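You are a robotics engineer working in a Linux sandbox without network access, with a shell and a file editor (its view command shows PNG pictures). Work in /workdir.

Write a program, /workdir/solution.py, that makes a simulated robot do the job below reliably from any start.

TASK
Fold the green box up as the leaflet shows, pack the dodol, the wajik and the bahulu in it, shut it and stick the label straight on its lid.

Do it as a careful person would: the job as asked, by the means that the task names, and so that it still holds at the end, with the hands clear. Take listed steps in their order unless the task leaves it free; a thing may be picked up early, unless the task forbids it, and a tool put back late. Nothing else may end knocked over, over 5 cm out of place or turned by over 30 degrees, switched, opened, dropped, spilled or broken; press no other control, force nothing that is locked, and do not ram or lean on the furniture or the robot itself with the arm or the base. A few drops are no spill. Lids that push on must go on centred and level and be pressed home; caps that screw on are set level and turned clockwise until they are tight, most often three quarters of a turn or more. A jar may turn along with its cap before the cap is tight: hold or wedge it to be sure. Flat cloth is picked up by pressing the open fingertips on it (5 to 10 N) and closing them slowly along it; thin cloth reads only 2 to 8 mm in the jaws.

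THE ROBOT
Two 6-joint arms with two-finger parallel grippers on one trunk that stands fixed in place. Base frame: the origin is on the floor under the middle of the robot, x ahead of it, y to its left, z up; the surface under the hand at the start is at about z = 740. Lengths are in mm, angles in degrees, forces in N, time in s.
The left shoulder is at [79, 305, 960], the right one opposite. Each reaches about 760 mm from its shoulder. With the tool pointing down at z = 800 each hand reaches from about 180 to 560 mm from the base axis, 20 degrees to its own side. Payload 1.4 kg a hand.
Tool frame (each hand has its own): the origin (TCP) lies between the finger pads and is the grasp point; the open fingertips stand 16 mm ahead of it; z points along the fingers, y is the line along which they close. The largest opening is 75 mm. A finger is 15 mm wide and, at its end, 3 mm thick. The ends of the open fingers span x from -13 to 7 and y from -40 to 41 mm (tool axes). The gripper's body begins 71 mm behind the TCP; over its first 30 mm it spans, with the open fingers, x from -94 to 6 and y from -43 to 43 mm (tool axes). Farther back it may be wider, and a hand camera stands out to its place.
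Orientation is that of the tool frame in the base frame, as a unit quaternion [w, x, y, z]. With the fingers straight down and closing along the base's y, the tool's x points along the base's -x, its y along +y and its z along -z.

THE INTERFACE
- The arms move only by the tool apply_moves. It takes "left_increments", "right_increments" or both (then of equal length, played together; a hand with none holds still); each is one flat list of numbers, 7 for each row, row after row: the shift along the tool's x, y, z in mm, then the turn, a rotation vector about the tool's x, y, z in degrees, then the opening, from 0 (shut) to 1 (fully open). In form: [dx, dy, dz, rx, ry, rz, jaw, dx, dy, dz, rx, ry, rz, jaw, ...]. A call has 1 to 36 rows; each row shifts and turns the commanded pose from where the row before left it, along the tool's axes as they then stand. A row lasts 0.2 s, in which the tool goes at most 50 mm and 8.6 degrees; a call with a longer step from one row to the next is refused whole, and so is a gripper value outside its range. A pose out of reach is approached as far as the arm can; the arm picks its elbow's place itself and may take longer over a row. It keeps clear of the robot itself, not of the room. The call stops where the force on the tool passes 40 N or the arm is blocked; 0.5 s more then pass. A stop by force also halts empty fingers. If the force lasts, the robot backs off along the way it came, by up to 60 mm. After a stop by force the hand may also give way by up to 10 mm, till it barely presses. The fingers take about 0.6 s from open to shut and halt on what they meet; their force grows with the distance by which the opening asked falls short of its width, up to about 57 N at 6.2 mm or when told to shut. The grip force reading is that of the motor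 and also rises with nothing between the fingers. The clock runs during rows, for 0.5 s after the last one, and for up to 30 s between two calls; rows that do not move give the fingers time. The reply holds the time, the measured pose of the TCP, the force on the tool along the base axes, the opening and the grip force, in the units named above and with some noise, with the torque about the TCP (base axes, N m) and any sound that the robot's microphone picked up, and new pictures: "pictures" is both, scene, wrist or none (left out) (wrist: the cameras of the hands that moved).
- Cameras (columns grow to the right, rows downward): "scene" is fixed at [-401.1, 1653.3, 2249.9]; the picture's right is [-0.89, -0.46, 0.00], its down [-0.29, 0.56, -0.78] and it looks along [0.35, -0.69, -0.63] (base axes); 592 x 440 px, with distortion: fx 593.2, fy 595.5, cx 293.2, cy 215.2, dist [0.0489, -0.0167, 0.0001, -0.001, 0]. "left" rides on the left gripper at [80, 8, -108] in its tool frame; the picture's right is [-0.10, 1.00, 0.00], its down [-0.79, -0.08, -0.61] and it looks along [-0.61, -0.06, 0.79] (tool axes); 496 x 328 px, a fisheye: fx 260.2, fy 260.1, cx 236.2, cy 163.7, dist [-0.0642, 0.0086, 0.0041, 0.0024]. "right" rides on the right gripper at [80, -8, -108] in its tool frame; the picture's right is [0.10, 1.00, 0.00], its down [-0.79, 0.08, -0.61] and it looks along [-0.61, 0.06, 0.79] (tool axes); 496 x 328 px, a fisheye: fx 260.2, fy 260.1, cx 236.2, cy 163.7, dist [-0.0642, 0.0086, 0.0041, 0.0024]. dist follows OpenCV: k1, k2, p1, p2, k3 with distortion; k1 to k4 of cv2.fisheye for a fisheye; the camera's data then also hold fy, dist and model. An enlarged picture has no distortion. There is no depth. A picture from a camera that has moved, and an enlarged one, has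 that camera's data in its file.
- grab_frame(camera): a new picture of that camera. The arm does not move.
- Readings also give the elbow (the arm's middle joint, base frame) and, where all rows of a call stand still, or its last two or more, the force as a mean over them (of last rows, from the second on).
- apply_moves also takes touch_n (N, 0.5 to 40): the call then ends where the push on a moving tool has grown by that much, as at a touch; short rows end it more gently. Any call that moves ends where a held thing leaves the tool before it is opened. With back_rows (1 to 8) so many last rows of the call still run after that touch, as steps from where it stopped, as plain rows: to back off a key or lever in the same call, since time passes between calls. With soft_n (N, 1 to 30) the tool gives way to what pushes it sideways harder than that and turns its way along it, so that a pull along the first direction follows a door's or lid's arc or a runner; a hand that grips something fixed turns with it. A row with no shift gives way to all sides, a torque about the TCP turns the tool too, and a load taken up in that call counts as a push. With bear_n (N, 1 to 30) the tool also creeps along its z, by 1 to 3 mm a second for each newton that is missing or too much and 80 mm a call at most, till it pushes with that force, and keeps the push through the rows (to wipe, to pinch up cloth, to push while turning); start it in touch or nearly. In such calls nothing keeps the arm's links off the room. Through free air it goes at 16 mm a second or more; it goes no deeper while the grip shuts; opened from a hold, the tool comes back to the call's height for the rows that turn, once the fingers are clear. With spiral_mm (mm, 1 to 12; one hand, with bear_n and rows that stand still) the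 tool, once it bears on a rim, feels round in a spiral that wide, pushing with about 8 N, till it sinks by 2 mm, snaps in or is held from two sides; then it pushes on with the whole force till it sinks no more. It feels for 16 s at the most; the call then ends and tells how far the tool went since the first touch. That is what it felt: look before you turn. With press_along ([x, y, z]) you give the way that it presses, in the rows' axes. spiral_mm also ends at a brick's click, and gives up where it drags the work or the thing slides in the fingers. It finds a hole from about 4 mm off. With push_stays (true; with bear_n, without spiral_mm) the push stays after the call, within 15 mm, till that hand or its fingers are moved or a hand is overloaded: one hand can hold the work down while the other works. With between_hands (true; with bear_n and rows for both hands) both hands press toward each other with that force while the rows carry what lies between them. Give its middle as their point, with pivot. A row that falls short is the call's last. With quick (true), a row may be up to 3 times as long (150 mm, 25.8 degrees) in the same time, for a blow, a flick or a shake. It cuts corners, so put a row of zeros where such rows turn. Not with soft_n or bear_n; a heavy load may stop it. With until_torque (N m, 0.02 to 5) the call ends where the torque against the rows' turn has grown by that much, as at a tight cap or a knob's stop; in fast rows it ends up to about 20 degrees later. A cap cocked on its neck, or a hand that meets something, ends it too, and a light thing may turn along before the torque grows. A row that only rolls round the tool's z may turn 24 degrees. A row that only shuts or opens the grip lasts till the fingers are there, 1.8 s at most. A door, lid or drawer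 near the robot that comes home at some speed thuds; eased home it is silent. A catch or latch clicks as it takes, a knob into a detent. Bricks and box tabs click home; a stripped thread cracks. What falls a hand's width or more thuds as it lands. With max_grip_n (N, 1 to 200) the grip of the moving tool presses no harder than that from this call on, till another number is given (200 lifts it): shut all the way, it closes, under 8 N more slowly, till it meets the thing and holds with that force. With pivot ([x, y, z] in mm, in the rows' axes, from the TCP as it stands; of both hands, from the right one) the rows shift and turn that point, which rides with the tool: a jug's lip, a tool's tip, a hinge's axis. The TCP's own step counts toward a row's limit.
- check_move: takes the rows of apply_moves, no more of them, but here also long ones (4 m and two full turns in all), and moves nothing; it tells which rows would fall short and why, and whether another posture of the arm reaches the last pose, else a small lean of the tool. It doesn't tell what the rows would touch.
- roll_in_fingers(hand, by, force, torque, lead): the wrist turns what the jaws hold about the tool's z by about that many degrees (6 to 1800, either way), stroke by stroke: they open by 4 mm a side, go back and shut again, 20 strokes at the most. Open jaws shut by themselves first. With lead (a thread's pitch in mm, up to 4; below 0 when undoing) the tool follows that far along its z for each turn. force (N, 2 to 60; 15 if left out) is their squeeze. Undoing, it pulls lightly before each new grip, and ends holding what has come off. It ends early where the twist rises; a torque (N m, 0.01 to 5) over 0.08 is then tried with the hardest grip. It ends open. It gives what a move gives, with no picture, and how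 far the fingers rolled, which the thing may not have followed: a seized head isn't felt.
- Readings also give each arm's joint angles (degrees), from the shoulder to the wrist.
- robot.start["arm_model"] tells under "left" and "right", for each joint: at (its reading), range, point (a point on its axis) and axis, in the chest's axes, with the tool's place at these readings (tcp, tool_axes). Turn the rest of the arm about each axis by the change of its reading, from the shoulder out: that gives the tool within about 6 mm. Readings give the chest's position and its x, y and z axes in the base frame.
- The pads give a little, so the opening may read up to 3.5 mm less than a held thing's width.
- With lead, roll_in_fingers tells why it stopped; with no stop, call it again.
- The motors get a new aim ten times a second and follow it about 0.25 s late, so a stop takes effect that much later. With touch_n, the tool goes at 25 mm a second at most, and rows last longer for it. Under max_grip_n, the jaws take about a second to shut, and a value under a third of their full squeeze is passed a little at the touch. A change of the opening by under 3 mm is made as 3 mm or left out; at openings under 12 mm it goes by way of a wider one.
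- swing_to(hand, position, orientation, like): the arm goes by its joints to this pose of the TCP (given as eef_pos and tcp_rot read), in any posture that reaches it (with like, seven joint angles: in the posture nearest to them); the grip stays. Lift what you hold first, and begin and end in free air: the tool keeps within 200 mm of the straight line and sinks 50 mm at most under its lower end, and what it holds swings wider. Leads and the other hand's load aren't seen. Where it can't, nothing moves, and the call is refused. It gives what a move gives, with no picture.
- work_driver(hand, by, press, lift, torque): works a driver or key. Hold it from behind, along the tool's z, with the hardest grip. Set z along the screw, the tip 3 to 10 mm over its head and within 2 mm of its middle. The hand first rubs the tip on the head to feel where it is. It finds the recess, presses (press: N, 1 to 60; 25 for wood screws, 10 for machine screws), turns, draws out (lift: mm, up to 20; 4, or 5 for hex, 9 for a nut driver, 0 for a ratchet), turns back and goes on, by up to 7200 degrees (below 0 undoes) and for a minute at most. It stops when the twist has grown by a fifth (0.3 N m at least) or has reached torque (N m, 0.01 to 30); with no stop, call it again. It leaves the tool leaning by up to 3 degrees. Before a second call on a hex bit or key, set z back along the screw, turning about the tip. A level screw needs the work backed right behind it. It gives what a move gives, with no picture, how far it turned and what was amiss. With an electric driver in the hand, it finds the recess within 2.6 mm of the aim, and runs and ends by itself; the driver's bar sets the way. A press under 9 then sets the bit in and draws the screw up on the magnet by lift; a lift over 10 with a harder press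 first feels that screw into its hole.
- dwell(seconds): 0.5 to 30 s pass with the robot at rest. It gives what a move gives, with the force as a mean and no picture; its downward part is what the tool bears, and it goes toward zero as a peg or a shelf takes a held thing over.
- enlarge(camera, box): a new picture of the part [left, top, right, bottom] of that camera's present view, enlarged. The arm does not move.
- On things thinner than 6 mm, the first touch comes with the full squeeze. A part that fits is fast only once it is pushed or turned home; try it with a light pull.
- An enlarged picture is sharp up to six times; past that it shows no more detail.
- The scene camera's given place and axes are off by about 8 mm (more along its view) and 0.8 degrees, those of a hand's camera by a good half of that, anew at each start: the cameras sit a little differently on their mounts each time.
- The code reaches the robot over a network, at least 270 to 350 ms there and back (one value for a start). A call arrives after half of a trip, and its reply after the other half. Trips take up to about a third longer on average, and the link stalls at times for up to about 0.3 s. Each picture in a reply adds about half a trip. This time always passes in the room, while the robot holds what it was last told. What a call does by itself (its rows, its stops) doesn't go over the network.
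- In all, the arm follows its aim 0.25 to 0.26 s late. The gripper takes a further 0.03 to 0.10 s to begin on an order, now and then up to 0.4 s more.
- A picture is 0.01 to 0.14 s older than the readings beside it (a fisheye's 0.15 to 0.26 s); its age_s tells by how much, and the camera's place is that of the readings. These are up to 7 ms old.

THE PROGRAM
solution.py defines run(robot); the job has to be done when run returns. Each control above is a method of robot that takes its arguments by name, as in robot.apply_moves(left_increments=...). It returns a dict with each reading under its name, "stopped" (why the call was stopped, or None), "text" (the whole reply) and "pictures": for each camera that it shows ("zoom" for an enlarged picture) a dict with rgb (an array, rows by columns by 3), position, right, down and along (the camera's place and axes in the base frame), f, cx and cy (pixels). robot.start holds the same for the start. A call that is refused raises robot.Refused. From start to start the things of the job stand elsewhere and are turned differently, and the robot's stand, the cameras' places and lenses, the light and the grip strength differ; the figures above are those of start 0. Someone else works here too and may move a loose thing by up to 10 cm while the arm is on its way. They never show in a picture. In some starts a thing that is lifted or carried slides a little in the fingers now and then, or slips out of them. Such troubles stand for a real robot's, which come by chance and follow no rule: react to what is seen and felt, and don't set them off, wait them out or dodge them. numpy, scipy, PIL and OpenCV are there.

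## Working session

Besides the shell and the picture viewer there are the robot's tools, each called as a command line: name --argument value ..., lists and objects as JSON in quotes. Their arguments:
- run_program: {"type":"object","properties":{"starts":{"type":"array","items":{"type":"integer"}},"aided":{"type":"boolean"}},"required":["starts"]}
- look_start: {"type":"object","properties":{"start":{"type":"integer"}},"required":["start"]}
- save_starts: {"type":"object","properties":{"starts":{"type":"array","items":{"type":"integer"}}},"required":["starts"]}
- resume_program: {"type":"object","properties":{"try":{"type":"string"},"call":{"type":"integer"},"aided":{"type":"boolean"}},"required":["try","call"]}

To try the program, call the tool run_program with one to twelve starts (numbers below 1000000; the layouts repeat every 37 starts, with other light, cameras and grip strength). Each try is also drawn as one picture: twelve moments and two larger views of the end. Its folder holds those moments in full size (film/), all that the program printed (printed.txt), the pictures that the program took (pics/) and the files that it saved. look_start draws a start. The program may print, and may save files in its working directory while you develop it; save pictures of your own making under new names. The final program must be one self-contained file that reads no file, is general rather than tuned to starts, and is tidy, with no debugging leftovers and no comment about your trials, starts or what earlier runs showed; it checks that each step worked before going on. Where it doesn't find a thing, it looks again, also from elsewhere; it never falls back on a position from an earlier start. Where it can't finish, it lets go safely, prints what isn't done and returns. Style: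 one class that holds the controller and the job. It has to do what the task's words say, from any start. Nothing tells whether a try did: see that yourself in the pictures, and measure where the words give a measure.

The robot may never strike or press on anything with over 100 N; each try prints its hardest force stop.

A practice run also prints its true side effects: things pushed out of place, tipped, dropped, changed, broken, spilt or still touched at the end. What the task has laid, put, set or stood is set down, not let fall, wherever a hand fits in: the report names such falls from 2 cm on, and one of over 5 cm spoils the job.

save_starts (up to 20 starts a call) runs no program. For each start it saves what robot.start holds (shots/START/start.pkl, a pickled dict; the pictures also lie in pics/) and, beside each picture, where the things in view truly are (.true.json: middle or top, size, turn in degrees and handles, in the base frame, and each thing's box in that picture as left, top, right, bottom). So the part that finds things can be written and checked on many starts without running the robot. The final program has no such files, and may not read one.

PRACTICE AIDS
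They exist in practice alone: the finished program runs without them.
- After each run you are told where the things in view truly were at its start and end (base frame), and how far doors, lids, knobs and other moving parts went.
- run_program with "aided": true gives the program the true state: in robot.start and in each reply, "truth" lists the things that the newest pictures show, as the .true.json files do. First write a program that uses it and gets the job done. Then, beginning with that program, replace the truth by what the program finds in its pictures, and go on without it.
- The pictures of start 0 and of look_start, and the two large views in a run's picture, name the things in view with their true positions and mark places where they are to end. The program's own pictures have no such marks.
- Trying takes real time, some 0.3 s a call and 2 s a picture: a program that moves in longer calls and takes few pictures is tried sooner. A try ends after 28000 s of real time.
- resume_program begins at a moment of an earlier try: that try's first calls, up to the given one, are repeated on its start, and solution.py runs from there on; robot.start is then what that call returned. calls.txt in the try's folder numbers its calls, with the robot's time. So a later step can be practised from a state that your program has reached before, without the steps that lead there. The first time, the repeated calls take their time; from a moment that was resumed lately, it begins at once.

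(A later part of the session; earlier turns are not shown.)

```bash
cd /workdir; grep -c done v/out.txt; for s in 63 48; do echo "-- $s"; awk '/=== fold the tuck/{f=1} f' runs/045_start$s/out.txt | grep -v "KEY\|^steps" | sed -E 's/ (lfe|lbe|rfe|rbe|liw|riw|low|row|lwt|rwt)=[-0-9.]+//g' | cut -c1-215 | head -48; done
```

```text
50
-- 63
=== fold the tuck by left t=1753.3 cost -6 along [ 8.3  0.9 -5.5] box [503.9 -74.8 -47.6] 
  look left [693] NONE 0.0s
[694] pinch t=1770.3 | l tip[ 35.3  31.9 201.3] err[ 1.7 -1.2 -3.7] F[-1.   0.1  3.3] w2.1 g52 B523,-60,742,-47,0 bw=90.3 fw=90.9 llw=93.1 l=18.7 rlw=90.9 tf=-10.5
[695] over t=1774.5 | l tip[ 33.8  -0.  147. ] err[-1.5  1.4 -8.6] F[-1.8 -0.5  2.1] w2.1 g52 B534,-52,741,-47,0 fw=90.8 llw=93.1 l=29.2 rlw=90.9 tf=76.5
[698] back t=1802.5 | l tip[ 33.4   0.3 167.1] err[-1.8  2.8 -6.4] F[-0.1 -1.1  1.8] w2.1 g52 B533,-51,741,-46,0 fw=90.6 llw=93.1 l=27.8 rlw=90.9 tf=47.6
[699] leave t=1804.9 | l tip[ 36.7 -55.2 184.1] err[ 1.5  1.  -1.8] F[-0.4 -0.   0. ] w34.1 g0 B533,-51,741,-46,0 fw=90.6 llw=93.1 l=14.2 rlw=90.9 tf=45.8
  look left [700] hits 140 0.84 misfit 1 place [529.6 -54.8 -46.7] NEW tuck=45(46)~1.1 0.6s
SNAG no step can be done with the box where it is
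  look left [703] hits 136 0.88 misfit 0 place [529.6 -54.9 -46.8] NEW  0.2s
=== fold the tuck by left t=1811.0 cost -7 along [ 9.   3.7 -2.3] box [529.6 -54.9 -46.8] 
  look left [706] hits 77 0.75 misfit 3 place [531.4 -55.1 -46.7]   0.7s
[707] pinch t=1819.8 | l tip[ 32.1  -1.5 184. ] err[ 0.3 -0.9 -2.5] F[ 1.8 -0.3  4.5] w2.1 g52 B532,-51,741,-47,0 bw=91.0 fw=90.6 llw=93.1 l=13.6 rlw=90.9 tf=44.1
[708] over t=1822.4 | l tip[ 31.7  -6.7 149. ] err[-0.4  2.2  0.7] F[-1.6 -1.5  3.9] w2.1 g52 B543,-42,741,-46,0 bw=90.5 fw=90.6 llw=93.1 l=24.3 rlw=90.9 tf=88.1
[710] back t=1849.4 | l tip[ 31.1  -9.1 165.9] err[-0.9  3.6 -1.5] F[ 0.8 -0.3  3.1] w2.1 g52 B543,-41,741,-46,0 fw=90.6 llw=93.1 l=24.3 rlw=90.9 tf=57.9
[711] leave t=1851.8 | l tip[ 32.2 -67.9 175.6] err[ 0.7 -0.6  1. ] F[ 0.6  0.4 -0.6] w34.1 g0 B543,-41,741,-46,0 fw=90.6 llw=93.1 l=14.3 rlw=90.9 tf=51.9
  look left [712] hits 109 0.84 misfit 0 place [538.7 -46.  -46. ] NEW tuck=50(52)~2.0 0.5s
SNAG no step can be done with the box where it is
  look left [715] hits 105 0.88 misfit 0 place [538.7 -44.8 -46.5] NEW  0.3s
SNAG no step can be done with the box where it is
  look left [718] hits 105 0.90 misfit 1 place [538.1 -44.3 -46.5] NEW  0.5s
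=== slide by left outer by left t=1863.0 cost -21 along [ 0.   2.9 -9.6] box [538.1 -44.3 -46.5] to [478.1  35.7 -46.5]
  look left [721] hits 88 0.82 misfit 3 place [537.1 -42.9 -46.7]   0.3s
[722] pinch t=1878.9 | l tip[-93.4 -13.4  46.3] err[2.6 0.5 4. ] F[ 2.  -0.1  8.2] w8.6 g52 B544,-42,741,-46,0 bw=90.7 fw=90.1 llw=93.0 l=14.2 tf=51.9
[724] leave t=1884.2 | l tip[-92.6 -13.1 101.6] err[2.4 0.9 0.6] F[-0.3 -1.3 -2. ] w33.8 g0 B487,31,741,-48,0 bw=90.7 fw=90.1 llw=92.9 l=14.2 tf=51.7
  look left [725] hits 97 0.82 misfit 3 place [480.2  28.4 -47.7] NEW  0.6s
=== shut the lid by left t=1884.2 cost -22 along [ 4.7 -2.1 -8.6] box [480.2  28.4 -47.7] 
  look left [728] hits 117 0.89 misfit 5 place [479.6  27.  -48. ]  back=87(91)~1.4 0.3s
[729] near t=1896.6 | l tip[-17.4  27.  188.9] err[ 0.1  0.2 -1.1] F[1.5 1.7 0.4] w74.9 g0 B487,31,741,-48,0 bw=90.6 llw=92.9 l=12.1 rlw=90.8 tf=49.0
[732] over t=1901.6 | l tip[-17.2   1.2 133.3] err[0.5 0.3 2.5] F[ 0.1 -1.2  3.5] w58.0 g1 B487,31,741,-48,0 bw=90.7 fw=90.1 llw=92.9 l=25.7 rlw=90.8 tf=94.1
[736] wedge t=1906.5 | l tip[-16.2  -1.1 119.8] err[ 1.6 -6.7  3.8] F[ 0.3 -0.1  3.9] w32.0 g3 B485,29,741,-47,0 bw=91.2 fw=90.1 llw=92.9 l=36.3 rlw=90.8 tf=132.5
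[737] down t=1910.5 | l tip[-16.9 -24.1  71.9] err[ 1.  -9.9 -4.5] F[ 0.2 -2.8  8.6] w32.2 g4 B485,29,741,-47,0 bw=91.2 fw=90.1 llw=92.9 l=77.7 tf=129.8
[741] home t=1917.8 | l tip[-21.5 -35.4  76.3] err[-3.5  8.2  5.6] F[-2.8 -0.6 19.7] w74.9 g0 B483,36,741,-47,0 bw=91.0 fw=89.0 llw=92.9 l=78.2 tf=99.2
[743] leave t=1920.8 | l tip[-20.1 -39.  139.6] err[-2.3  4.6 -1.1] F[ 0.4  0.2 -1.5] w74.9 g0 B483,36,741,-47,0 fw=89.0 llw=92.9 l=76.0 rlw=90.6 tf=100.4
[745] away t=1924.0 | l tip[-17.7  25.9 233. ] err[-0.3 -0.9  0. ] F[-3.9 -2.1 -1.9] w74.9 g0 B483,36,741,-47,0 bw=90.8 fw=89.0 llw=92.9 l=76.0 rlw=90.6 tf=100.4
  look left [747] hits 65 0.82 misfit 0 place [475.6  33.6 -47.1] NEW front=93(89)~2.5 back=87(91)~2.4 lid=79(76)~2.7 tuck=107(100)~7.0 0.7s
=== press the lid home by left t=1924.0 cost -28 along [ 1.7 -1.7 -9.7] box [475.6  33.6 -47.1] 
  look left [750] hits 100 0.85 misfit 1 place [475.5  31.8 -47. ]  front=93(89)~2.5 tuck=107(100)~7.0 0.3s
[751] near t=1932.5 | l tip[ -0.2 -38.3  84.6] err[-0.5  0.   2.5] F[-0.6  0.1  5.3] w0.0 g40 B483,36,741,-47,0 bw=90.9 fw=89.0 llw=92.9 l=77.9 rlw=90.6 tf=99.3
[755] press t=1944.4 | l tip[-48.7 -36.3  84.9] err[6.  2.1 3.9] F[ 0.8 -1.4  0.2] w0.0 g40 B494,21,741,-44,0 bw=90.9 fw=89.2 llw=92.9 l=77.7 tf=99.5
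[756] leave t=1946.0 | l tip[-54.9 -37.2 137.6] err[-0.1  1.   0.6] F[-0.8 -0.9 -0.8] w0.0 g40 B494,21,741,-44,0 bw=90.9 fw=89.2 llw=92.9 l=77.7 tf=99.5
  look left [757] hits 155 0.76 misfit 2 place [478.6   9.2 -44.1] NEW back=88(91)~2.3 lid=91(78)~1.8 tuck=107(100)~7.0 0.8s
   INSPECT True {'lid': (91, 78), 'place': array([-10.7,  -8.1,   0.4])}
  look right [760] hits 123 0.72 misfit 37 place [486.1  17.  -44.4]  lid=91(78)~1.8 tuck=107(100)~7.0 0.3s
[765] near t=1968.6 | r tip[ 292.9 -160.2   91.3] err[ 1.  -1.8 -1.4] F[-0.4 -0.7  0.5] w43.9 g0 B494,21,741,-44,0 fw=89.2 l=77.7 rlw=90.0 tf=99.5
[767] on t=1970.9 | r tip[ 300.7 -144.2   73.8] err[ 2.2 -2.1 -1.2] F[-0.6 -0.2  0.8] w43.9 g0 B494,21,741,-44,0 fw=89.2 l=77.7 rlw=90.0 tf=99.5
[771] pinch t=1975.6 | r tip[ 302.1 -142.6   90.4] err[ 3.8  0.1 14.7] F[-0.4 -0.8  1.4] w0.3 g52 B494,21,741,-44,0 fw=89.2 l=77.7 rlw=90.0 tf=99.5
[772] off t=1979.8 | r tip[ 288.3 -168.7  159.4] err[ 1.   1.2 -0.6] F[-0.1  0.2 -1.6] w0.3 g52 B494,21,741,-44,0 fw=89.2 l=77.7 rlw=90.0 tf=99.5
=== lay the label by right t=1979.8 cost -61 along [ 0.   8.2 -5.7] box [486.1  17.  -44.4] 
-- 48
=== fold the tuck by right t=1747.3 cost 7 along [-7.4 -0.2 -6.7] box [358.5  72.7 -86.7] 
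  look right [668] NONE 0.0s
[669] pinch t=1760.7 | r tip[-32.9  78.2 200. ] err[ 1.3 -0.2 -3.6] F[-1.3  3.2  3.8] w2.2 g60 B364,72,741,-87,0 bw=89.6 llw=93.5 l=-11.5 rlw=93.0 tf=10.0
[670] over t=1764.8 | r tip[-32.3  36.3 170.1] err[ 0.6 -0.7 -0. ] F[-0.6 -0.1  5.5] w1.9 g60 B363,71,741,-86,0 bw=90.0 llw=93.5 l=-7.7 rlw=93.0 tf=94.9
[672] back t=1791.7 | r tip[-32.6  43.9 187.1] err[0.4 1.2 0.2] F[ 1.5 -0.3  4.1] w2.2 g60 B362,72,741,-87,0 bw=90.0 llw=93.5 l=-9.5 rlw=93.0 tf=65.5
[673] leave t=1794.3 | r tip[-33.   -1.9 216.9] err[-0.1  0.9 -0.8] F[-0.5  0.3  0. ] w34.2 g0 B362,72,741,-87,0 bw=90.0 fw=89.5 llw=93.5 l=-9.6 rlw=93.0 tf=56.0
  look right [674] hits 188 0.84 misfit 2 place [357.1  72.7 -87. ] NEW tuck=57(56)~1.1 0.5s
SNAG no step can be done with the box where it is
  look left [677] hits 170 0.71 misfit 0 place [360.1  71.9 -87.6] NEW  0.6s
SNAG no step can be done with the box where it is
  look left [680] hits 180 0.73 misfit 0 place [359.7  69.6 -87.8] NEW  0.7s
SNAG no step can be done with the box where it is
  look left [684] hits 177 0.72 misfit 0 place [359.   70.  -87.8] NEW  0.6s
=== slide by front by left t=1817.0 cost -33 along [  0.   0. -10.] box [359.   70.  -87.8] to [359.   70.  -55.8]
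  look left [688] hits 102 0.72 misfit 1 place [360.   69.9 -87.6]   0.2s
[689] pinch t=1835.8 | l tip[ 46.3 -61.8  28.2] err[ 1.4 -8.  -6.3] F[-1.9 -1.5  6.8] w1.9 g60 B357,70,741,-89,0 bw=90.0 fw=90.4 l=-9.7 rlw=92.9
[691] leave t=1841.2 | l tip[ 44.4 -60.   79. ] err[-0.6 -5.9 -4.3] F[-1.6 -0.8 -0.6] w33.9 g0 B356,68,741,-57,0 bw=90.0 fw=90.6 l=-9.8 rlw=92.9 tf=55.9
  look left [692] hits 101 0.65 misfit 4 place [350.7  69.5 -57.9] NEW front=91(91)~1.2 0.6s
=== shut the lid by left t=1841.2 cost -23 along [ 4.7 -2.1 -8.6] box [350.7  69.5 -57.9] 
  look left [695] hits 65 0.86 misfit 4 place [350.4  68.5 -57.8]   0.4s
[696] near t=1852.4 | l tip[ 33.7  77.9 201.5] err[-1.4 -3.5 -1. ] F[-0.8  0.5  0.7] w74.9 g0 B356,68,741,-57,0 bw=90.0 llw=93.4 l=-9.8 rlw=92.9 tf=55.9
[699] over t=1857.5 | l tip[ 35.4  13.7 148.5] err[ 0.7 -3.5  0.2] F[0.4 0.4 4.1] w51.2 g1 B356,68,741,-57,0 bw=91.1 fw=90.6 llw=93.4 l=15.7 rlw=92.9 tf=96.9
[703] wedge t=1863.0 | l tip[ 37.1  16.1 125. ] err[ 2.5 -2.1  0.7] F[1.6 0.4 4.8] w34.2 g2 B354,66,741,-58,0 bw=91.2 fw=90.6 llw=93.4 l=16.3 rlw=92.9 tf=140.6
[704] down t=1867.0 | l tip[ 35.8 -15.8  72.3] err[ 1.5 -2.7 -2.9] F[ 0.3 -1.4  8.3] w32.3 g7 B353,66,741,-58,0 bw=91.2 fw=90.6 l=71.7 rlw=92.9 tf=145.5
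[708] home t=1874.1 | l tip[ 33.2 -39.3  75.1] err[-1.1  3.3  5.3] F[-3.9 -1.5 23.5] w74.9 g0 B351,67,741,-58,0 bw=91.2 fw=89.2 l=78.0 rlw=92.9 tf=99.5
[710] leave t=1877.2 | l tip[ 34.4 -43.2 136.6] err[-0.  -0.6 -3.2] F[ 0.8 -0.  -0.8] w74.9 g0 B350,66,741,-59,0 bw=91.0 fw=89.2 llw=93.5 l=46.4 rlw=92.9 tf=86.1
[712] away t=1880.9 | l tip[ 36.9  76.5 240.2] err[ 1.7 -5.  -5.3] F[-1.4 -2.3 -2.1] w74.9 g0 B350,66,741,-59,0 bw=91.0 llw=93.5 l=46.4 rlw=92.9 tf=86.1
  look left [714] hits 65 0.67 misfit 0 place [341.8  77.2 -59. ] NEW lid=51(46)~3.4 tuck=80(86)~2.6 0.7s
   INSPECT True {'place': array([-4.8, 11.6, -0.2])}
SNAG no step can be done with the box where it is
  look left [718] hits 146 0.46 misfit 1 place [341.8  58.8 -59. ] NEW lid=51(46)~1.9 tuck=80(86)~3.9 1.1s
SNAG no step can be done with the box where it is
  look left [721] NONE 0.3s
  look left [723] hits 139 0.71 misfit 0 place [345.5  65.5 -58.3] NEW lid=54(46)~1.2 tuck=79(86)~3.0 0.6s
SNAG no step can be done with the box where it is
  look left [727] hits 147 0.70 misfit 1 place [344.7  65.9 -58.2] NEW lid=56(46)~1.2 tuck=79(86)~2.7 0.3s
   INSPECT True {'lid': (56, 46)}
=== shut the lid by left t=1909.0 cost -33 along [ 0.   2.4 -9.7] box [344.7  65.9 -58.2] 
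  look left [730] NONE 0.3s
[731] near t=1917.5 | l tip[ -1.6 -31.7 109.4] err[-1.6 -3.7 -4.6] F[ 1.1 -0.2  1.4] w74.9 g0 B350,66,741,-59,0 bw=91.0 fw=89.2 llw=93.5 l=46.4 rlw=92.9 tf=86.1
[734] over t=1922.5 | l tip[  0.1 -20.  101.3] err[ 0.1 -4.4 -5.3] F[-1.5 -0.7  1.5] w61.1 g0 B350,65,741,-59,0 bw=90.9 fw=89.3 llw=93.5 l=49.6 rlw=92.9 tf=93.5
[738] wedge t=1927.7 | l tip[  0.6  -9.2 105. ] err[ 0.6 -5.9  2.8] F[-0.7 -1.8  1.7] w31.0 g2 B357,70,741,-59,0 bw=90.6 fw=89.4 llw=93.4 l=52.4 rlw=92.9 tf=123.6
[739] down t=1931.7 | l tip[ -0.9 -17.7  70.3] err[-0.9 -6.3 -0.2] F[-0.4 -2.2  8.1] w36.2 g0 B361,73,741,-59,0 bw=90.5 fw=89.4 llw=93.4 l=77.5 rlw=92.9 tf=108.7
[743] home t=1938.7 | l tip[  1.6 -36.1  74.8] err[1.6 7.2 9.9] F[ 0.9  0.9 20.3] w74.9 g0 B365,75,741,-59,0 fw=89.7 llw=93.3 l=78.0 rlw=92.8 tf=99.7
[745] leave t=1941.8 | l tip[ -0.5 -45.9 130.2] err[-0.5 -2.7 -4.7] F[ 1.5  0.2 -1.1] w74.9 g0 B360,73,741,-59,0 fw=89.7 llw=93.5 l=62.1 rlw=92.8 tf=105.9
[747] away t=1943.5 | l tip[  1.6 -31.3 153.8] err[ 1.6 -3.4 -3.2] F[ 2.7  0.6 -0.3] w74.9 g0 B360,73,741,-59,0 bw=91.1 fw=89.7 llw=93.5 l=62.1 rlw=92.8 tf=105.9
  look left [749] hits 74 0.65 misfit 1 place [354.4  69.8 -59. ] NEW lid=73(62)~4.0 1.2s
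   INSPECT True {'lid': (73, 62)}
```

```bash
cd /workdir; sed -i "s/        if prev.startswith('bend'): break/        pass/" an40.py; python3 an40.py '045_start*'; grep -h "=== make room" runs/045*/out.txt | cut -c1-100;  grep -h "^\[[0-9]*\] spread" runs/045*/out.txt | cut -c1-100
```

```text
045_start38 put d(-35,-2,1) | put d(-34,-1,1) w(31,-4,-4) | make d(-55,0,-2) w(55,-4,-1) | put d(-56,-1,-2) w(55,-3,-1) b(-1,-1,-1) | bend d(-55,1,-3) w(55,-4,-2) b(-1,0,-1) | bend d(-55,0,-3) w(56,-4,-1) b(0,0,-1) | slide d(-57,0,-1) w(54,-2,0) b(-1,0,0) | fold d(-57,-1,-2) w(54,-5,-1) b(-2,-2,0) | slide d(-57,-3,-1) w(54,-3,0) b(-1,-1,0)
045_start41 put d(-36,-3,-1) | put d(-36,-3,-1) w(30,-0,0) | make d(-54,-3,1) w(53,0,0) | put d(-54,-2,1) w(57,1,0) b(2,-2,-1) | bend d(-55,-3,1) w(57,1,0) b(2,-2,-1) | slide d(-53,-3,0) w(59,-2,-1) b(4,-3,-2) | fold d(-53,-4,1) w(59,-1,-1) b(4,-3,-1) | slide d(-54,-4,1) w(60,-1,-1) b(4,-3,-1) | shut d(-53,-3,1) w(60,-2,-1) b(5,-4,-1) | press d(-53,-3,1) w(60,-1,-1) b(5,-4,-1)
045_start43 
045_start47 put d(-33,-1,0) | put d(-33,-1,0) w(36,2,0) | make d(-54,-0,1) w(54,3,2) | put d(-55,-1,0) w(54,3,2) b(-0,1,0) | slide d(-53,-0,-1) w(56,0,1) b(2,-0,-2) | bend d(-53,-0,-1) w(56,0,1) b(1,-0,-2) | bend d(-53,-0,0) w(56,1,1) b(1,1,-1) | fold d(-53,-0,-1) w(56,1,1) b(1,1,-1) | slide d(-53,-1,0) w(56,1,1) b(1,0,-1) | shut d(-52,-1,0) w(57,1,1) b(2,1,-1) | shut d(-54,3,0) w(56,7,2) b(1,6,-1)
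045_start48 put d(-35,-9,0) | put d(-35,-8,0) w(35,-1,-1) | make d(-57,-7,3) w(56,-1,-1) | put d(-61,-8,1) w(57,-2,-1) b(-2,-9,-2) | bend d(-61,-8,2) w(57,-2,-1) b(-2,-9,-1) | bend d(-60,-8,2) w(57,-2,-1) b(-1,-8,-1) | fold d(-60,-8,2) w(57,-2,-1) b(-1,-9,-1) | slide d(-61,-7,1) w(57,-2,-1) b(-1,-8,-2) | shut d(-61,-8,2) w(57,-2,0) b(-1,-8,-1) | shut d(-62,-10,2) w(58,-2,-1) b(-2,-9,-1) | press d(-62,-9,1) w(60,-3,-1) b(-1,-10,0)
045_start49 put d(-34,1,0) | put d(-34,1,0) w(35,-3,0) | make d(-54,3,-4) w(55,-3,-1) | put d(-54,3,-3) w(55,-3,0) b(6,5,-2) | slide d(-55,3,-3) w(56,-2,0) b(6,6,-2) | slide d(-54,2,-3) w(56,-4,0) b(7,6,-2)
045_start53 put d(-30,2,-2) | put d(-30,1,-1) | put d(-30,1,-1) w(34,1,-2) | make d(-52,4,-4) w(57,3,1) | put d(-54,4,-4) w(58,2,1) b(1,-3,-1) | slide d(-53,4,-5) w(58,2,1) b(2,-3,-1) | bend d(-53,4,-5) w(59,1,1) b(1,-3,-1) | bend d(-54,5,-4) w(58,3,1) b(1,-2,-1) | slide d(-53,4,-5) w(58,2,1) b(2,-2,-1) | fold d(-54,4,-4) w(58,3,1) b(2,-2,-1) | shut d(-53,8,-4) w(61,5,1) b(3,2,-1) | shut d(-55,8,-3) w(60,6,2) b(2,2,-1)
045_start54 put d(-32,1,-1) | put d(-32,1,-1) w(37,-0,0) | make d(-53,2,-2) w(56,-1,-2) | put d(-54,2,-2) w(56,-1,-1) b(1,-1,0) | slide d(-52,3,-3) w(57,-2,-2) b(2,-1,-1) | bend d(-52,2,-3) w(57,-1,-2) b(3,-1,0) | bend d(-52,3,-3) w(57,-2,-3) b(2,-1,-1) | slide d(-53,1,-2) w(58,-1,-2) b(2,-1,0) | fold d(-54,1,-3) w(57,-1,-2) b(1,-1,0) | slide d(-52,1,-3) w(57,-3,-3) b(2,-1,-1) | shut d(-53,2,-3) w(57,1,-2) b(2,1,-1)
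045_start55 put d(-35,-2,0) | put d(-36,-2,0) w(36,3,-1) | make d(-55,-1,-1) w(53,4,2) | put d(-56,-0,0) w(56,4,3) b(0,-4,0) | slide d(-57,0,-1) w(57,4,2) b(-1,-4,-1) | bend d(-56,1,-1) w(58,4,2) b(0,-4,-1) | slide d(-57,0,-1) w(57,4,3) b(0,-4,0) | bend d(-57,1,-1) w(57,4,2) b(-0,-4,-1) | slide d(-56,-0,-1) w(57,3,3) b(0,-5,0) | fold d(-55,-4,0) w(57,-3,3) b(0,9,-1) | slide d(-55,-7,1) w(58,-3,4) b(0,8,0) | shut d(-56,-6,0) w(58,-5,3) b(0,6,-1)
045_start57 put d(-33,-1,0) | put d(-34,-2,0) w(33,10,0) | make d(-55,-1,-4) w(53,8,6) | put d(-55,-1,-4) w(55,7,5) b(1,7,-1) | bend d(-54,-1,-4) w(55,8,6) b(2,8,0) | slide d(-55,-1,-5) w(54,2,4) b(1,4,-1) | bend d(-55,-1,-5) w(54,2,4) b(1,4,-2) | fold d(-55,-3,-5) w(54,0,4) b(0,3,-2) | slide d(-58,-5,-3) w(53,2,6) b(-0,4,0) | shut d(-60,-8,-2) w(55,-0,6) b(-0,1,1)
045_start62 put d(-34,9,-1) | put d(-34,9,-1) w(33,0,0) | make d(-51,8,-4) w(57,1,-2) | put d(-51,8,-4) w(59,2,-1) b(3,-2,-1) | slide d(-55,4,1) w(56,3,3) b(1,-3,2) | bend d(-56,4,1) w(55,4,3) b(0,-2,3) | bend d(-55,5,0) w(56,3,3) b(0,-2,2) | slide d(-54,5,1) w(58,-1,2) b(3,-3,2) | slide d(-55,5,1) w(57,-1,3) b(2,-3,2) | fold d(-55,5,1) w(58,-1,2) b(3,-3,2)
045_start63 put d(-32,5,0) | put d(-33,5,0) w(36,1,-1) | make d(-51,7,-4) w(58,2,3) | put d(-54,8,-6) w(58,2,3) b(1,0,0) | slide d(-54,7,-6) w(59,2,3) b(2,0,0) | bend d(-54,8,-6) w(58,2,2) b(2,1,0) | slide d(-55,7,-6) w(58,1,2) b(1,0,-1) | bend d(-54,7,-6) w(58,1,2) b(2,0,-1) | slide d(-53,8,-8) w(59,1,1) b(3,0,-2) | fold d(-51,1,-8) w(63,-2,2) b(5,-5,-1) | slide d(-51,-1,-7) w(65,-4,3) b(5,-6,-1) | shut d(-50,-1,-7) w(65,-3,1) b(6,-5,-1) | press d(-49,-1,-8) w(66,-4,1) b(8,-6,-1)
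=== make room by left t=1979.9 cost -28 along [ 0.   6.9 -7.2] box [416.1  57.5 -89.7] 
=== make room by left t=1459.0 cost -29 along [ 0.   5.9 -8.1] box [ 358.9 -121.   -86.8] 
=== make room by left t=1597.0 cost -31 along [ 0.   6.4 -7.7] box [ 416.6  116.1 -117.7] 
=== make room by left t=1531.3 cost -32 along [ 0.   5.3 -8.5] box [361.   68.5 -85.9] 
=== make room by left t=2121.1 cost -31 along [ 0.   6.4 -7.7] box [ 415.4  132.7 -117.2] 
=== make room by right t=1436.6 cost -31 along [ 0.   5.3 -8.5] box [ 454.1  -15.7 -108.4] 
=== make room by left t=1362.6 cost -31 along [ 0.   6.4 -7.7] box [ 404.   134.7 -103.9] 
=== make room by left t=1392.1 cost -31 along [ 0.   6.4 -7.7] box [ 482.3   17.8 -106.8] 
=== make room by left t=1288.6 cost -29 along [ 0.   6.9 -7.2] box [ 446.   163.6 -105.8] 
=== make room by right t=1910.3 cost -31 along [ 0.   6.4 -7.7] box [385.4  56.3 -31.1] 
=== make room by left t=1525.2 cost -29 along [ 0.   6.9 -7.2] box [ 425.2   24.9 -118.6] 
[732] spread t=1997.4 | l tip[-2.5 12.1 12.1] err[-0.8 -1.5 -2.1] F[0.7 0.3 1.5] w51.1 g0 B421,51,74
[569] spread t=1475.7 | l tip[-1.3 12.2 13. ] err[ 0.1  0.3 -1. ] F[ 0.9 -0.4  1.8] w50.6 g0 B358,-1
[581] spread t=1614.1 | l tip[-2.3 12.5 11.7] err[-1.1 -0.9 -2.2] F[-0.  -0.1  0.2] w50.7 g0 B426,11
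[567] spread t=1547.4 | l tip[-1.9 10.7  6.5] err[-1.  -1.3 -7.6] F[0.5 0.6 2.3] w50.6 g0 B365,70,74
[777] spread t=2137.4 | l tip[-0.6 14.3 10.8] err[ 0.2  1.4 -2.9] F[ 0.  -0.4  0.6] w51.0 g0 B420,12
[547] spread t=1458.8 | r tip[ 5.  12.1 10.8] err[ 4.4  0.8 -2.7] F[ 1.2 -0.8  0.5] w51.0 g0 B448,-1
[520] spread t=1378.5 | l tip[ 0.5 12.4 12.4] err[ 1.1 -2.6 -2.3] F[ 0.7 -0.4  0.9] w50.9 g0 B417,13
[546] spread t=1408.3 | l tip[-3.3 11.6 11.5] err[-1.  -0.4 -2.9] F[-0.4 -0.3  0.7] w51.0 g0 B480,27
[479] spread t=1305.6 | l tip[-1.2 10.2 12.1] err[ 0.1 -2.3 -2.4] F[-0.5 -0.   1.1] w51.0 g0 B455,16
[699] spread t=1933.1 | r tip[ 0.2 12.8 13.2] err[ 1.1  2.  -1.1] F[0.2 0.3 1.3] w50.9 g0 B393,66,74
[604] spread t=1542.3 | l tip[ 0.6 13.7 13.2] err[ 0.9  0.2 -1.8] F[0.2 0.2 0.5] w51.0 g0 B433,28,74
```

```bash
cd /workdir; cat > fl.sh <<'EOF'
#!/bin/bash
# fl.sh RUN regex n [width]
awk "/$2/{f=1} f" runs/$1/out.txt | grep -v "KEY\|^steps" | sed -E 's/ (lfe|lbe|rfe|rbe|liw|riw|low|row|lwt|rwt|fw|llw|rlw)=[-0-9.]+//g; s/hits //; s/misfit /m/; s/ [0-9.]+s$//; s/ place//' | cut -c1-${4:-170} | head -$3
EOF
chmod +x fl.sh; ./fl.sh 045_start57 '=== fold the tuck' 42; echo; ./fl.sh 045_start47 '=== shut the lid' 60 | tail -42
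```

```text
=== fold the tuck by right t=1474.7 cost -2 along [-9.   0.8 -4.3] box [470.  147.  -98.3] 
  look right [553] NONE
[554] pinch t=1483.0 | r tip[-33.   26.1 199.8] err[-0.2 -1.5 -4.8] F[-2.5  0.3  5. ] w2.2 g58 B475,142,741,-99,0 bw=89.8 l=12.8 tf=-2.2
[555] over t=1487.3 | r tip[-31.1  -3.8 130.4] err[  1.9   1.2 -23.6] F[ 1.  -1.1  1.3] w2.2 g58 B526,129,744,-99,1 bw=91.2 l=45.6 tf=58.5
[558] back t=1515.4 | r tip[-26.6  -4.  152. ] err[  6.4   2.7 -19.4] F[-1.8  0.5  0.9] w2.2 g58 B519,123,742,-101,1 bw=91.2 l=41.7 tf=32.9
[559] leave t=1518.1 | r tip[-32.8 -59.8 178. ] err[ 0.2  0.9 -4.1] F[-1.1  0.8 -0.6] w34.3 g0 B516,126,741,-100,0 l=21.8 tf=36.1
  look right [560] NONE
  look right [562] 216 0.78 m5 [513.1 129.4 -99.7] NEW tuck=34(36)~1.1
SNAG no step can be done with the box where it is
  look left [565] 141 0.81 m1 [513.1 130.5 -98.9] NEW 
SNAG no step can be done with the box where it is
  look left [568] 137 0.79 m0 [513.7 129.8 -98.7] NEW 
SNAG no step can be done with the box where it is
  look left [571] 142 0.82 m0 [513.3 129.2 -98.9] NEW 
=== slide by front by left t=1540.0 cost -24 along [ 2.9  0.  -9.6] box [513.3 129.2 -98.9] to [ 433.3   69.2 -122.9]
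  look left [575] 50 0.55 m1 [511.3 130.  -99.3]  lw=91(106)~1.1
[576] pinch t=1555.6 | l tip[-65.1 -46.   51.6] err[ 1.2  8.8 15.6] F[-0.9  1.  12.4] w2.4 g58 B527,127,743,-100,1 bw=90.4 l=21.3 tf=35.9
[578] leave t=1561.2 | l tip[-66.2 -54.6 107.7] err[-0.2 -0.6  0.5] F[ 0.7 -1.3 -0.5] w34.3 g0 B454,69,741,-125,0 bw=89.5 l=22.2 tf=35.9
  look left [579] 82 0.75 m0 [ 449.7   72.4 -124.8] NEW front=89(90)~1.5
=== shut the lid by right t=1561.2 cost -13 along [-4.7 -2.1 -8.6] box [ 449.7   72.4 -124.8] 
  look right [583] 125 0.81 m7 [ 450.5   72.  -124.5]  
[584] near t=1574.8 | r tip[ 44.2  20.4 188.9] err[ 0.5  0.1 -3. ] F[ 2.9 -0.4 -1. ] w74.8 g0 B454,69,741,-125,0 bw=89.5 l=22.2 tf=35.9
[587] over t=1579.8 | r tip[ 45.7   0.1 129.2] err[1.  1.4 3.6] F[-0.5 -0.6  3.1] w59.9 g0 B473,62,741,-119,0 bw=90.9 l=47.2 tf=50.3
[591] wedge t=1584.9 | r tip[ 48.9  -0.3 108.6] err[ 4.1 -5.1 -5.2] F[-2.  -0.1  2.7] w33.2 g0 B487,54,741,-113,0 bw=91.2 l=63.6 tf=45.8
[592] down t=1588.9 | r tip[ 58.8 -14.2  62.8] err[ 13.4  -3.3 -12.3] F[ 1.3 -1.3  7.2] w36.2 g0 B487,54,741,-113,0 bw=91.2 l=86.2 tf=42.5
[596] home t=1596.2 | r tip[ 52.7 -34.3  70. ] err[ 7.   6.5 -0. ] F[ 1.7 -0.2 16.8] w74.8 g0 B493,54,741,-112,0 bw=91.2 l=87.3 tf=25.0
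[598] press t=1598.3 | r tip[ 54.3 -34.3  68. ] err[ 8.6  6.5 -2. ] F[ 1.6 -0.  21.7] w74.8 g0 B493,54,741,-112,0 bw=91.2 l=87.4 tf=22.9
[601] leave t=1616.4 | r tip[ 45.8 -38.2 138.1] err[ 1.   2.3 -2. ] F[ 0.2  0.4 -0.3] w74.8 g0 B493,54,741,-112,0 bw=91.2 l=54.4 tf=28.6
SNAG the right hand can't reach there
  look right [606] NONE
  look right [608] NONE
  look left [610] 235 0.65 m1 [ 506.4   59.1 -108.6] NEW lid=92(67)~2.1 tuck=90(21)~7.0
   INSPECT True {'lid': (92, 67), 'tuck': (90, 21)}
  look right [613] NONE
  look left [616] 138 0.59 m1 [ 512.9   58.2 -104.2] NEW lid=94(47)~2.4 tuck=90(30)~7.0
[622] near t=1674.3 | l tip[367.7 -27.8  88.7] err[-2.  -0.5  0.1] F[-0.8 -2.1  0.9] w44.3 g0 B517,52,741,-105,0 bw=90.4 l=54.3 tf=30.4
[625] on t=1677.8 | l tip[381.4  -8.   78. ] err[0.7 1.5 3. ] F[ 0.1 -0.8  1.2] w44.3 g0 B517,52,741,-105,0 bw=90.4 l=54.3 tf=30.4
[629] pinch t=1682.4 | l tip[382.5  -7.3  85.1] err[2.2 2.9 9.6] F[ 2.4  2.7 -0.3] w0.3 g54 B517,52,741,-105,0 bw=90.4 l=54.3 tf=30.4
[630] off t=1686.7 | l tip[374.6 -39.5 154.2] err[-0.9 -0.5 -5.8] F[ 1.   2.  -0.9] w0.3 g55 B517,52,741,-105,0 bw=90.4 l=54.3 tf=30.4
=== lay the label by left t=1686.7 cost -42 along [ 3.1  7.8 -5.5] box [ 512.9   58.2 -104.2] 
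  look left [634] 108 0.70 m3 [ 513.3   57.9 -104. ]  front=86(91)~0.5 lid=50(54)~1.5 tuck=90(30)~1.8
[635] near t=1695.9 | l tip[  0.   -9.2 119.7] err[-0.5 -0.5  1. ] F[-0.6 -0.1  1.7] w0.3 g54 B517,52,741,-105,0 bw=90.4 l=57.3 tf=32.0

=== shut the lid by left t=1885.3 cost -25 along [ 4.7 -2.1 -8.6] box [392.9  80.  -61.3] 
  look left [686] 68 0.65 m3 [447.5  68.7 -43.6] NEW front=69(90)~2.1 tuck=56(44)~1.6
SNAG the box is not as it was
  look left [689] 79 0.84 m2 [443.5  75.  -43.8] NEW front=68(90)~2.0 lid=1(0)~3.8 tuck=58(44)~3.7
   INSPECT True {'front': (68, 90), 'tuck': (58, 44), 'place': array([ 12.5, -16.2,   0.2])}
=== shut the lid by left t=1896.9 cost -25 along [ 4.7 -2.1 -8.6] box [443.5  75.  -43.8] 
  look left [692] 60 0.80 m4 [444.1  74.6 -43.6]  front=68(90)~2.7 tuck=64(44)~3.9
[693] near t=1904.7 | l tip[  9.6  62.6 190.7] err[ 0.2 -0.1 -4.8] F[1.4 1.1 1. ] w74.8 g0 B438,86,741,-45,0 bw=89.2 l=0.7 tf=53.3
[696] over t=1909.8 | l tip[  9.9  22.4 150.6] err[0.9 1.9 5. ] F[-1.8 -0.2  5. ] w52.9 g1 B438,86,741,-45,0 bw=91.2 l=15.0 tf=97.2
[700] wedge t=1915.5 | l tip[  9.8  16.8 129.3] err[ 1.  -4.9  7.6] F[ 0.3 -0.   6.1] w31.6 g3 B439,86,741,-44,0 bw=91.2 l=23.5 tf=133.9
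[701] down t=1919.6 | l tip[  9.6 -19.6  67.2] err[  1.3 -10.   -7.2] F[ 0.9 -1.4  6.4] w32.2 g7 B439,87,741,-45,0 bw=91.2 l=80.7 tf=132.2
[705] home t=1927.2 | l tip[ -1.2 -28.7  65.8] err[-9.4 10.  -2.7] F[-2.   2.5 18. ] w73.9 g0 B425,87,741,-46,0 bw=90.1 l=91.5 tf=87.7
[707] press t=1929.5 | l tip[ -2.6 -30.3  64.6] err[-10.9   8.5  -3.9] F[-0.6  3.  20.3] w73.9 g0 B425,87,741,-46,0 bw=90.1 l=91.5 tf=87.7
[710] leave t=1947.5 | l tip[  6.7 -34.1 136.1] err[-2.1  4.7 -2.3] F[-0.4 -0.2 -2. ] w75.0 g0 B420,80,741,-48,0 bw=90.4 l=88.5 tf=91.0
[712] away t=1951.2 | l tip[  7.7  63.3 236.1] err[-2.1  0.7 -2.3] F[-2.2 -1.1 -2. ] w75.0 g0 B420,80,741,-48,0 bw=90.4 l=88.5
  look left [714] 92 0.56 m0 [399.6  71.7 -32.4] NEW front=68(89)~2.7 lid=89(88)~1.8
   INSPECT True {'place': array([-13.5, -13.2,  14.6])}
  look right [716] 112 0.65 m0 [423.2 107.8 -47.1] NEW front=68(89)~1.2 back=111(90)~1.1
[721] near t=1972.3 | r tip[ 183.6 -357.8   89.7] err[-0.6 -2.6 -2.1] F[-0.5 -0.4  1.3] w44.0 g0 B420,80,741,-48,0 bw=90.4 l=88.5
[724] on t=1975.7 | r tip[ 202.9 -357.2   73.3] err[ 0.1 -1.8 -1.7] F[-1.1  0.3  0.8] w44.0 g0 B420,80,741,-48,0 bw=90.4 l=88.5
[728] pinch t=1980.7 | r tip[ 205.1 -357.1   84.4] err[ 3.1 -1.7  8.7] F[-0.9  0.8  1.1] w0.3 g54 B420,80,741,-48,0 bw=90.4 l=88.5
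[729] off t=1985.0 | r tip[ 176.9 -367.1  162.8] err[1.6 0.6 2.8] F[ 0.4 -0.9 -0.3] w0.3 g54 B420,80,741,-48,0 bw=90.4 l=88.5
=== lay the label by right t=1985.0 cost -59 along [ 3.1  6.7 -6.7] box [423.2 107.8 -47.1] 
  look right [733] 159 0.58 m42 [425.3 104.8 -47. ]  front=67(89)~1.0 back=111(90)~0.9
[734] near t=1992.6 | r tip[  5.9  -1.  123.5] err[ 0.8 -0.9 -1.9] F[-0.2 -0.4  0.4] w0.3 g54 B420,80,741,-48,0 bw=90.4 l=88.5 tf=91.0
[737] down t=1998.9 | r tip[  5.2 -17.1  74.2] err[0.  1.4 5.4] F[0.7 0.4 4.5] w0.3 g55 B420,80,741,-48,0 bw=90.5 l=91.0 tf=88.6
[741] leave t=2010.0 | r tip[  7.1 -63.9 133.3] err[ 1.9 -2.4 -2.5] F[-0.8  2.5 -0.3] w20.2 g0 | l tip[15.8 31.7 65.5] err[0.7 1.3 0.9] F[0.7 1.  9.8] w0.0 g39 B420,80,74
  look right [746] NONE
  look left [748] NONE
  look right [750] 135 0.62 m1 [413.5  84.8 -47. ] NEW back=110(91)~0.7 lid=88(82)~2.6 tuck=90(97)~7.0
=== press the label on by left t=2026.4 cost -33 along [  0.   0. -10.] box [413.5  84.8 -47. ] 
  look left [754] 118 0.59 m1 [427.2  90.3 -46.9] NEW back=110(91)~0.8 lid=90(82)~1.2 tuck=90(97)~7.0
[755] near t=2040.5 | l tip[-2.6 -0.9 81. ] err[ 1.  -0.4 -1.2] F[0.5 0.1 0.6] w0.0 g37 B420,80,741,-48,0 bw=91.2 l=81.6 tf=97.0
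[760] press t=2062.2 | l tip[-24.6  -0.8  77.8] err[-2.  -0.4 -3.4] F[ 0.3  0.  -1. ] w0.0 g37 B420,80,741,-48,0 bw=91.2 l=91.3 tf=88.2
[761] leave t=2063.8 | l tip[-24.6  -1.2 134.5] err[-2.  -0.6 -2.7] F[-0.2 -0.2 -0.9] w0.0 g38 B420,80,741,-48,0 bw=91.2 l=91.3 tf=88.2
  look left [762] 139 0.75 m5 [420.4  94.9 -46.7] NEW back=109(91)~1.5
   INSPECT True {'back': (109, 91), 'place': array([ 7.3, 10. ,  0.3])}
  look left [763] 137 0.74 m4 [420.5  95.  -46.6]  back=109(91)~2.0 lid=88(91)~2.8
   INSPECT True {'back': (109, 91), 'place': array([ 7.3, 10.1,  0.3])}
ALL DONE
[763] end t=2063.8 B420,80,741,-48,0 bw=91.2 l=91.3 tf=88.2
```

```bash
cd /workdir; ls; wc -l src/*.py; ls runs | tail -15
```

```text
an1.py
an10.py
an11.py
an12.py
an2.py
an20.py
an21.py
an22.py
an23.py
an24.py
an25.py
an26.py
an27.py
an28.py
an29.py
an3.py
an30.py
an31.py
an32.py
an4.py
an40.py
an5.py
an6.py
an7.py
an8.py
an9.py
an9.txt
bgdry.sh
blk.py
cal9.pkl
ck.sh
ckl.py
cl.sh
diag.py
dr.sh
dry.py
e1.py
e10.py
e11.py
e2.py
e3.py
e4.py
e5.py
e50.py
e51.py
e52.py
e53.py
e6.py
e60.py
e61.py
e62.py
e63.py
e7.py
e8.py
e9.py
ed.py
ex
feas.py
fl.sh
lay.py
lib0.py
lib1.py
m1.py
m2.py
m3.py
m4.py
m5.py
m6.py
m6b.py
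m7.py
m8.py
many.sh
maps.py
maps2.py
mk.sh
mont.py
pics
pst.py
runs
sh.sh
shl.sh
shots
sim
sm.sh
smoke.py
solution.py
sq.sh
src
src_027
src_040
src_042
src_044
src_045
src_old026
src_pre_e2
st.sh
start0
stat.py
t1.py
t2.py
t3.py
t4.py
t5.py
t50.py
t51.py
t52.py
t6.py
t7.py
t8.py
tl.sh
v
vis0.py
vw.py
why.py
   158 src/00_head.py
   123 src/01_const.py
   311 src/10_arm.py
   175 src/15_room.py
   457 src/20_vision.py
   178 src/25_things.py
   314 src/30_plan.py
   495 src/40_fold.py
   487 src/50_pack.py
    64 src/60_work.py
     4 src/99_run.py
  2766 total
044_start60
044_start61
044_start74
045_start38
045_start41
045_start43
045_start47
045_start48
045_start49
045_start53
045_start54
045_start55
045_start57
045_start62
045_start63
```

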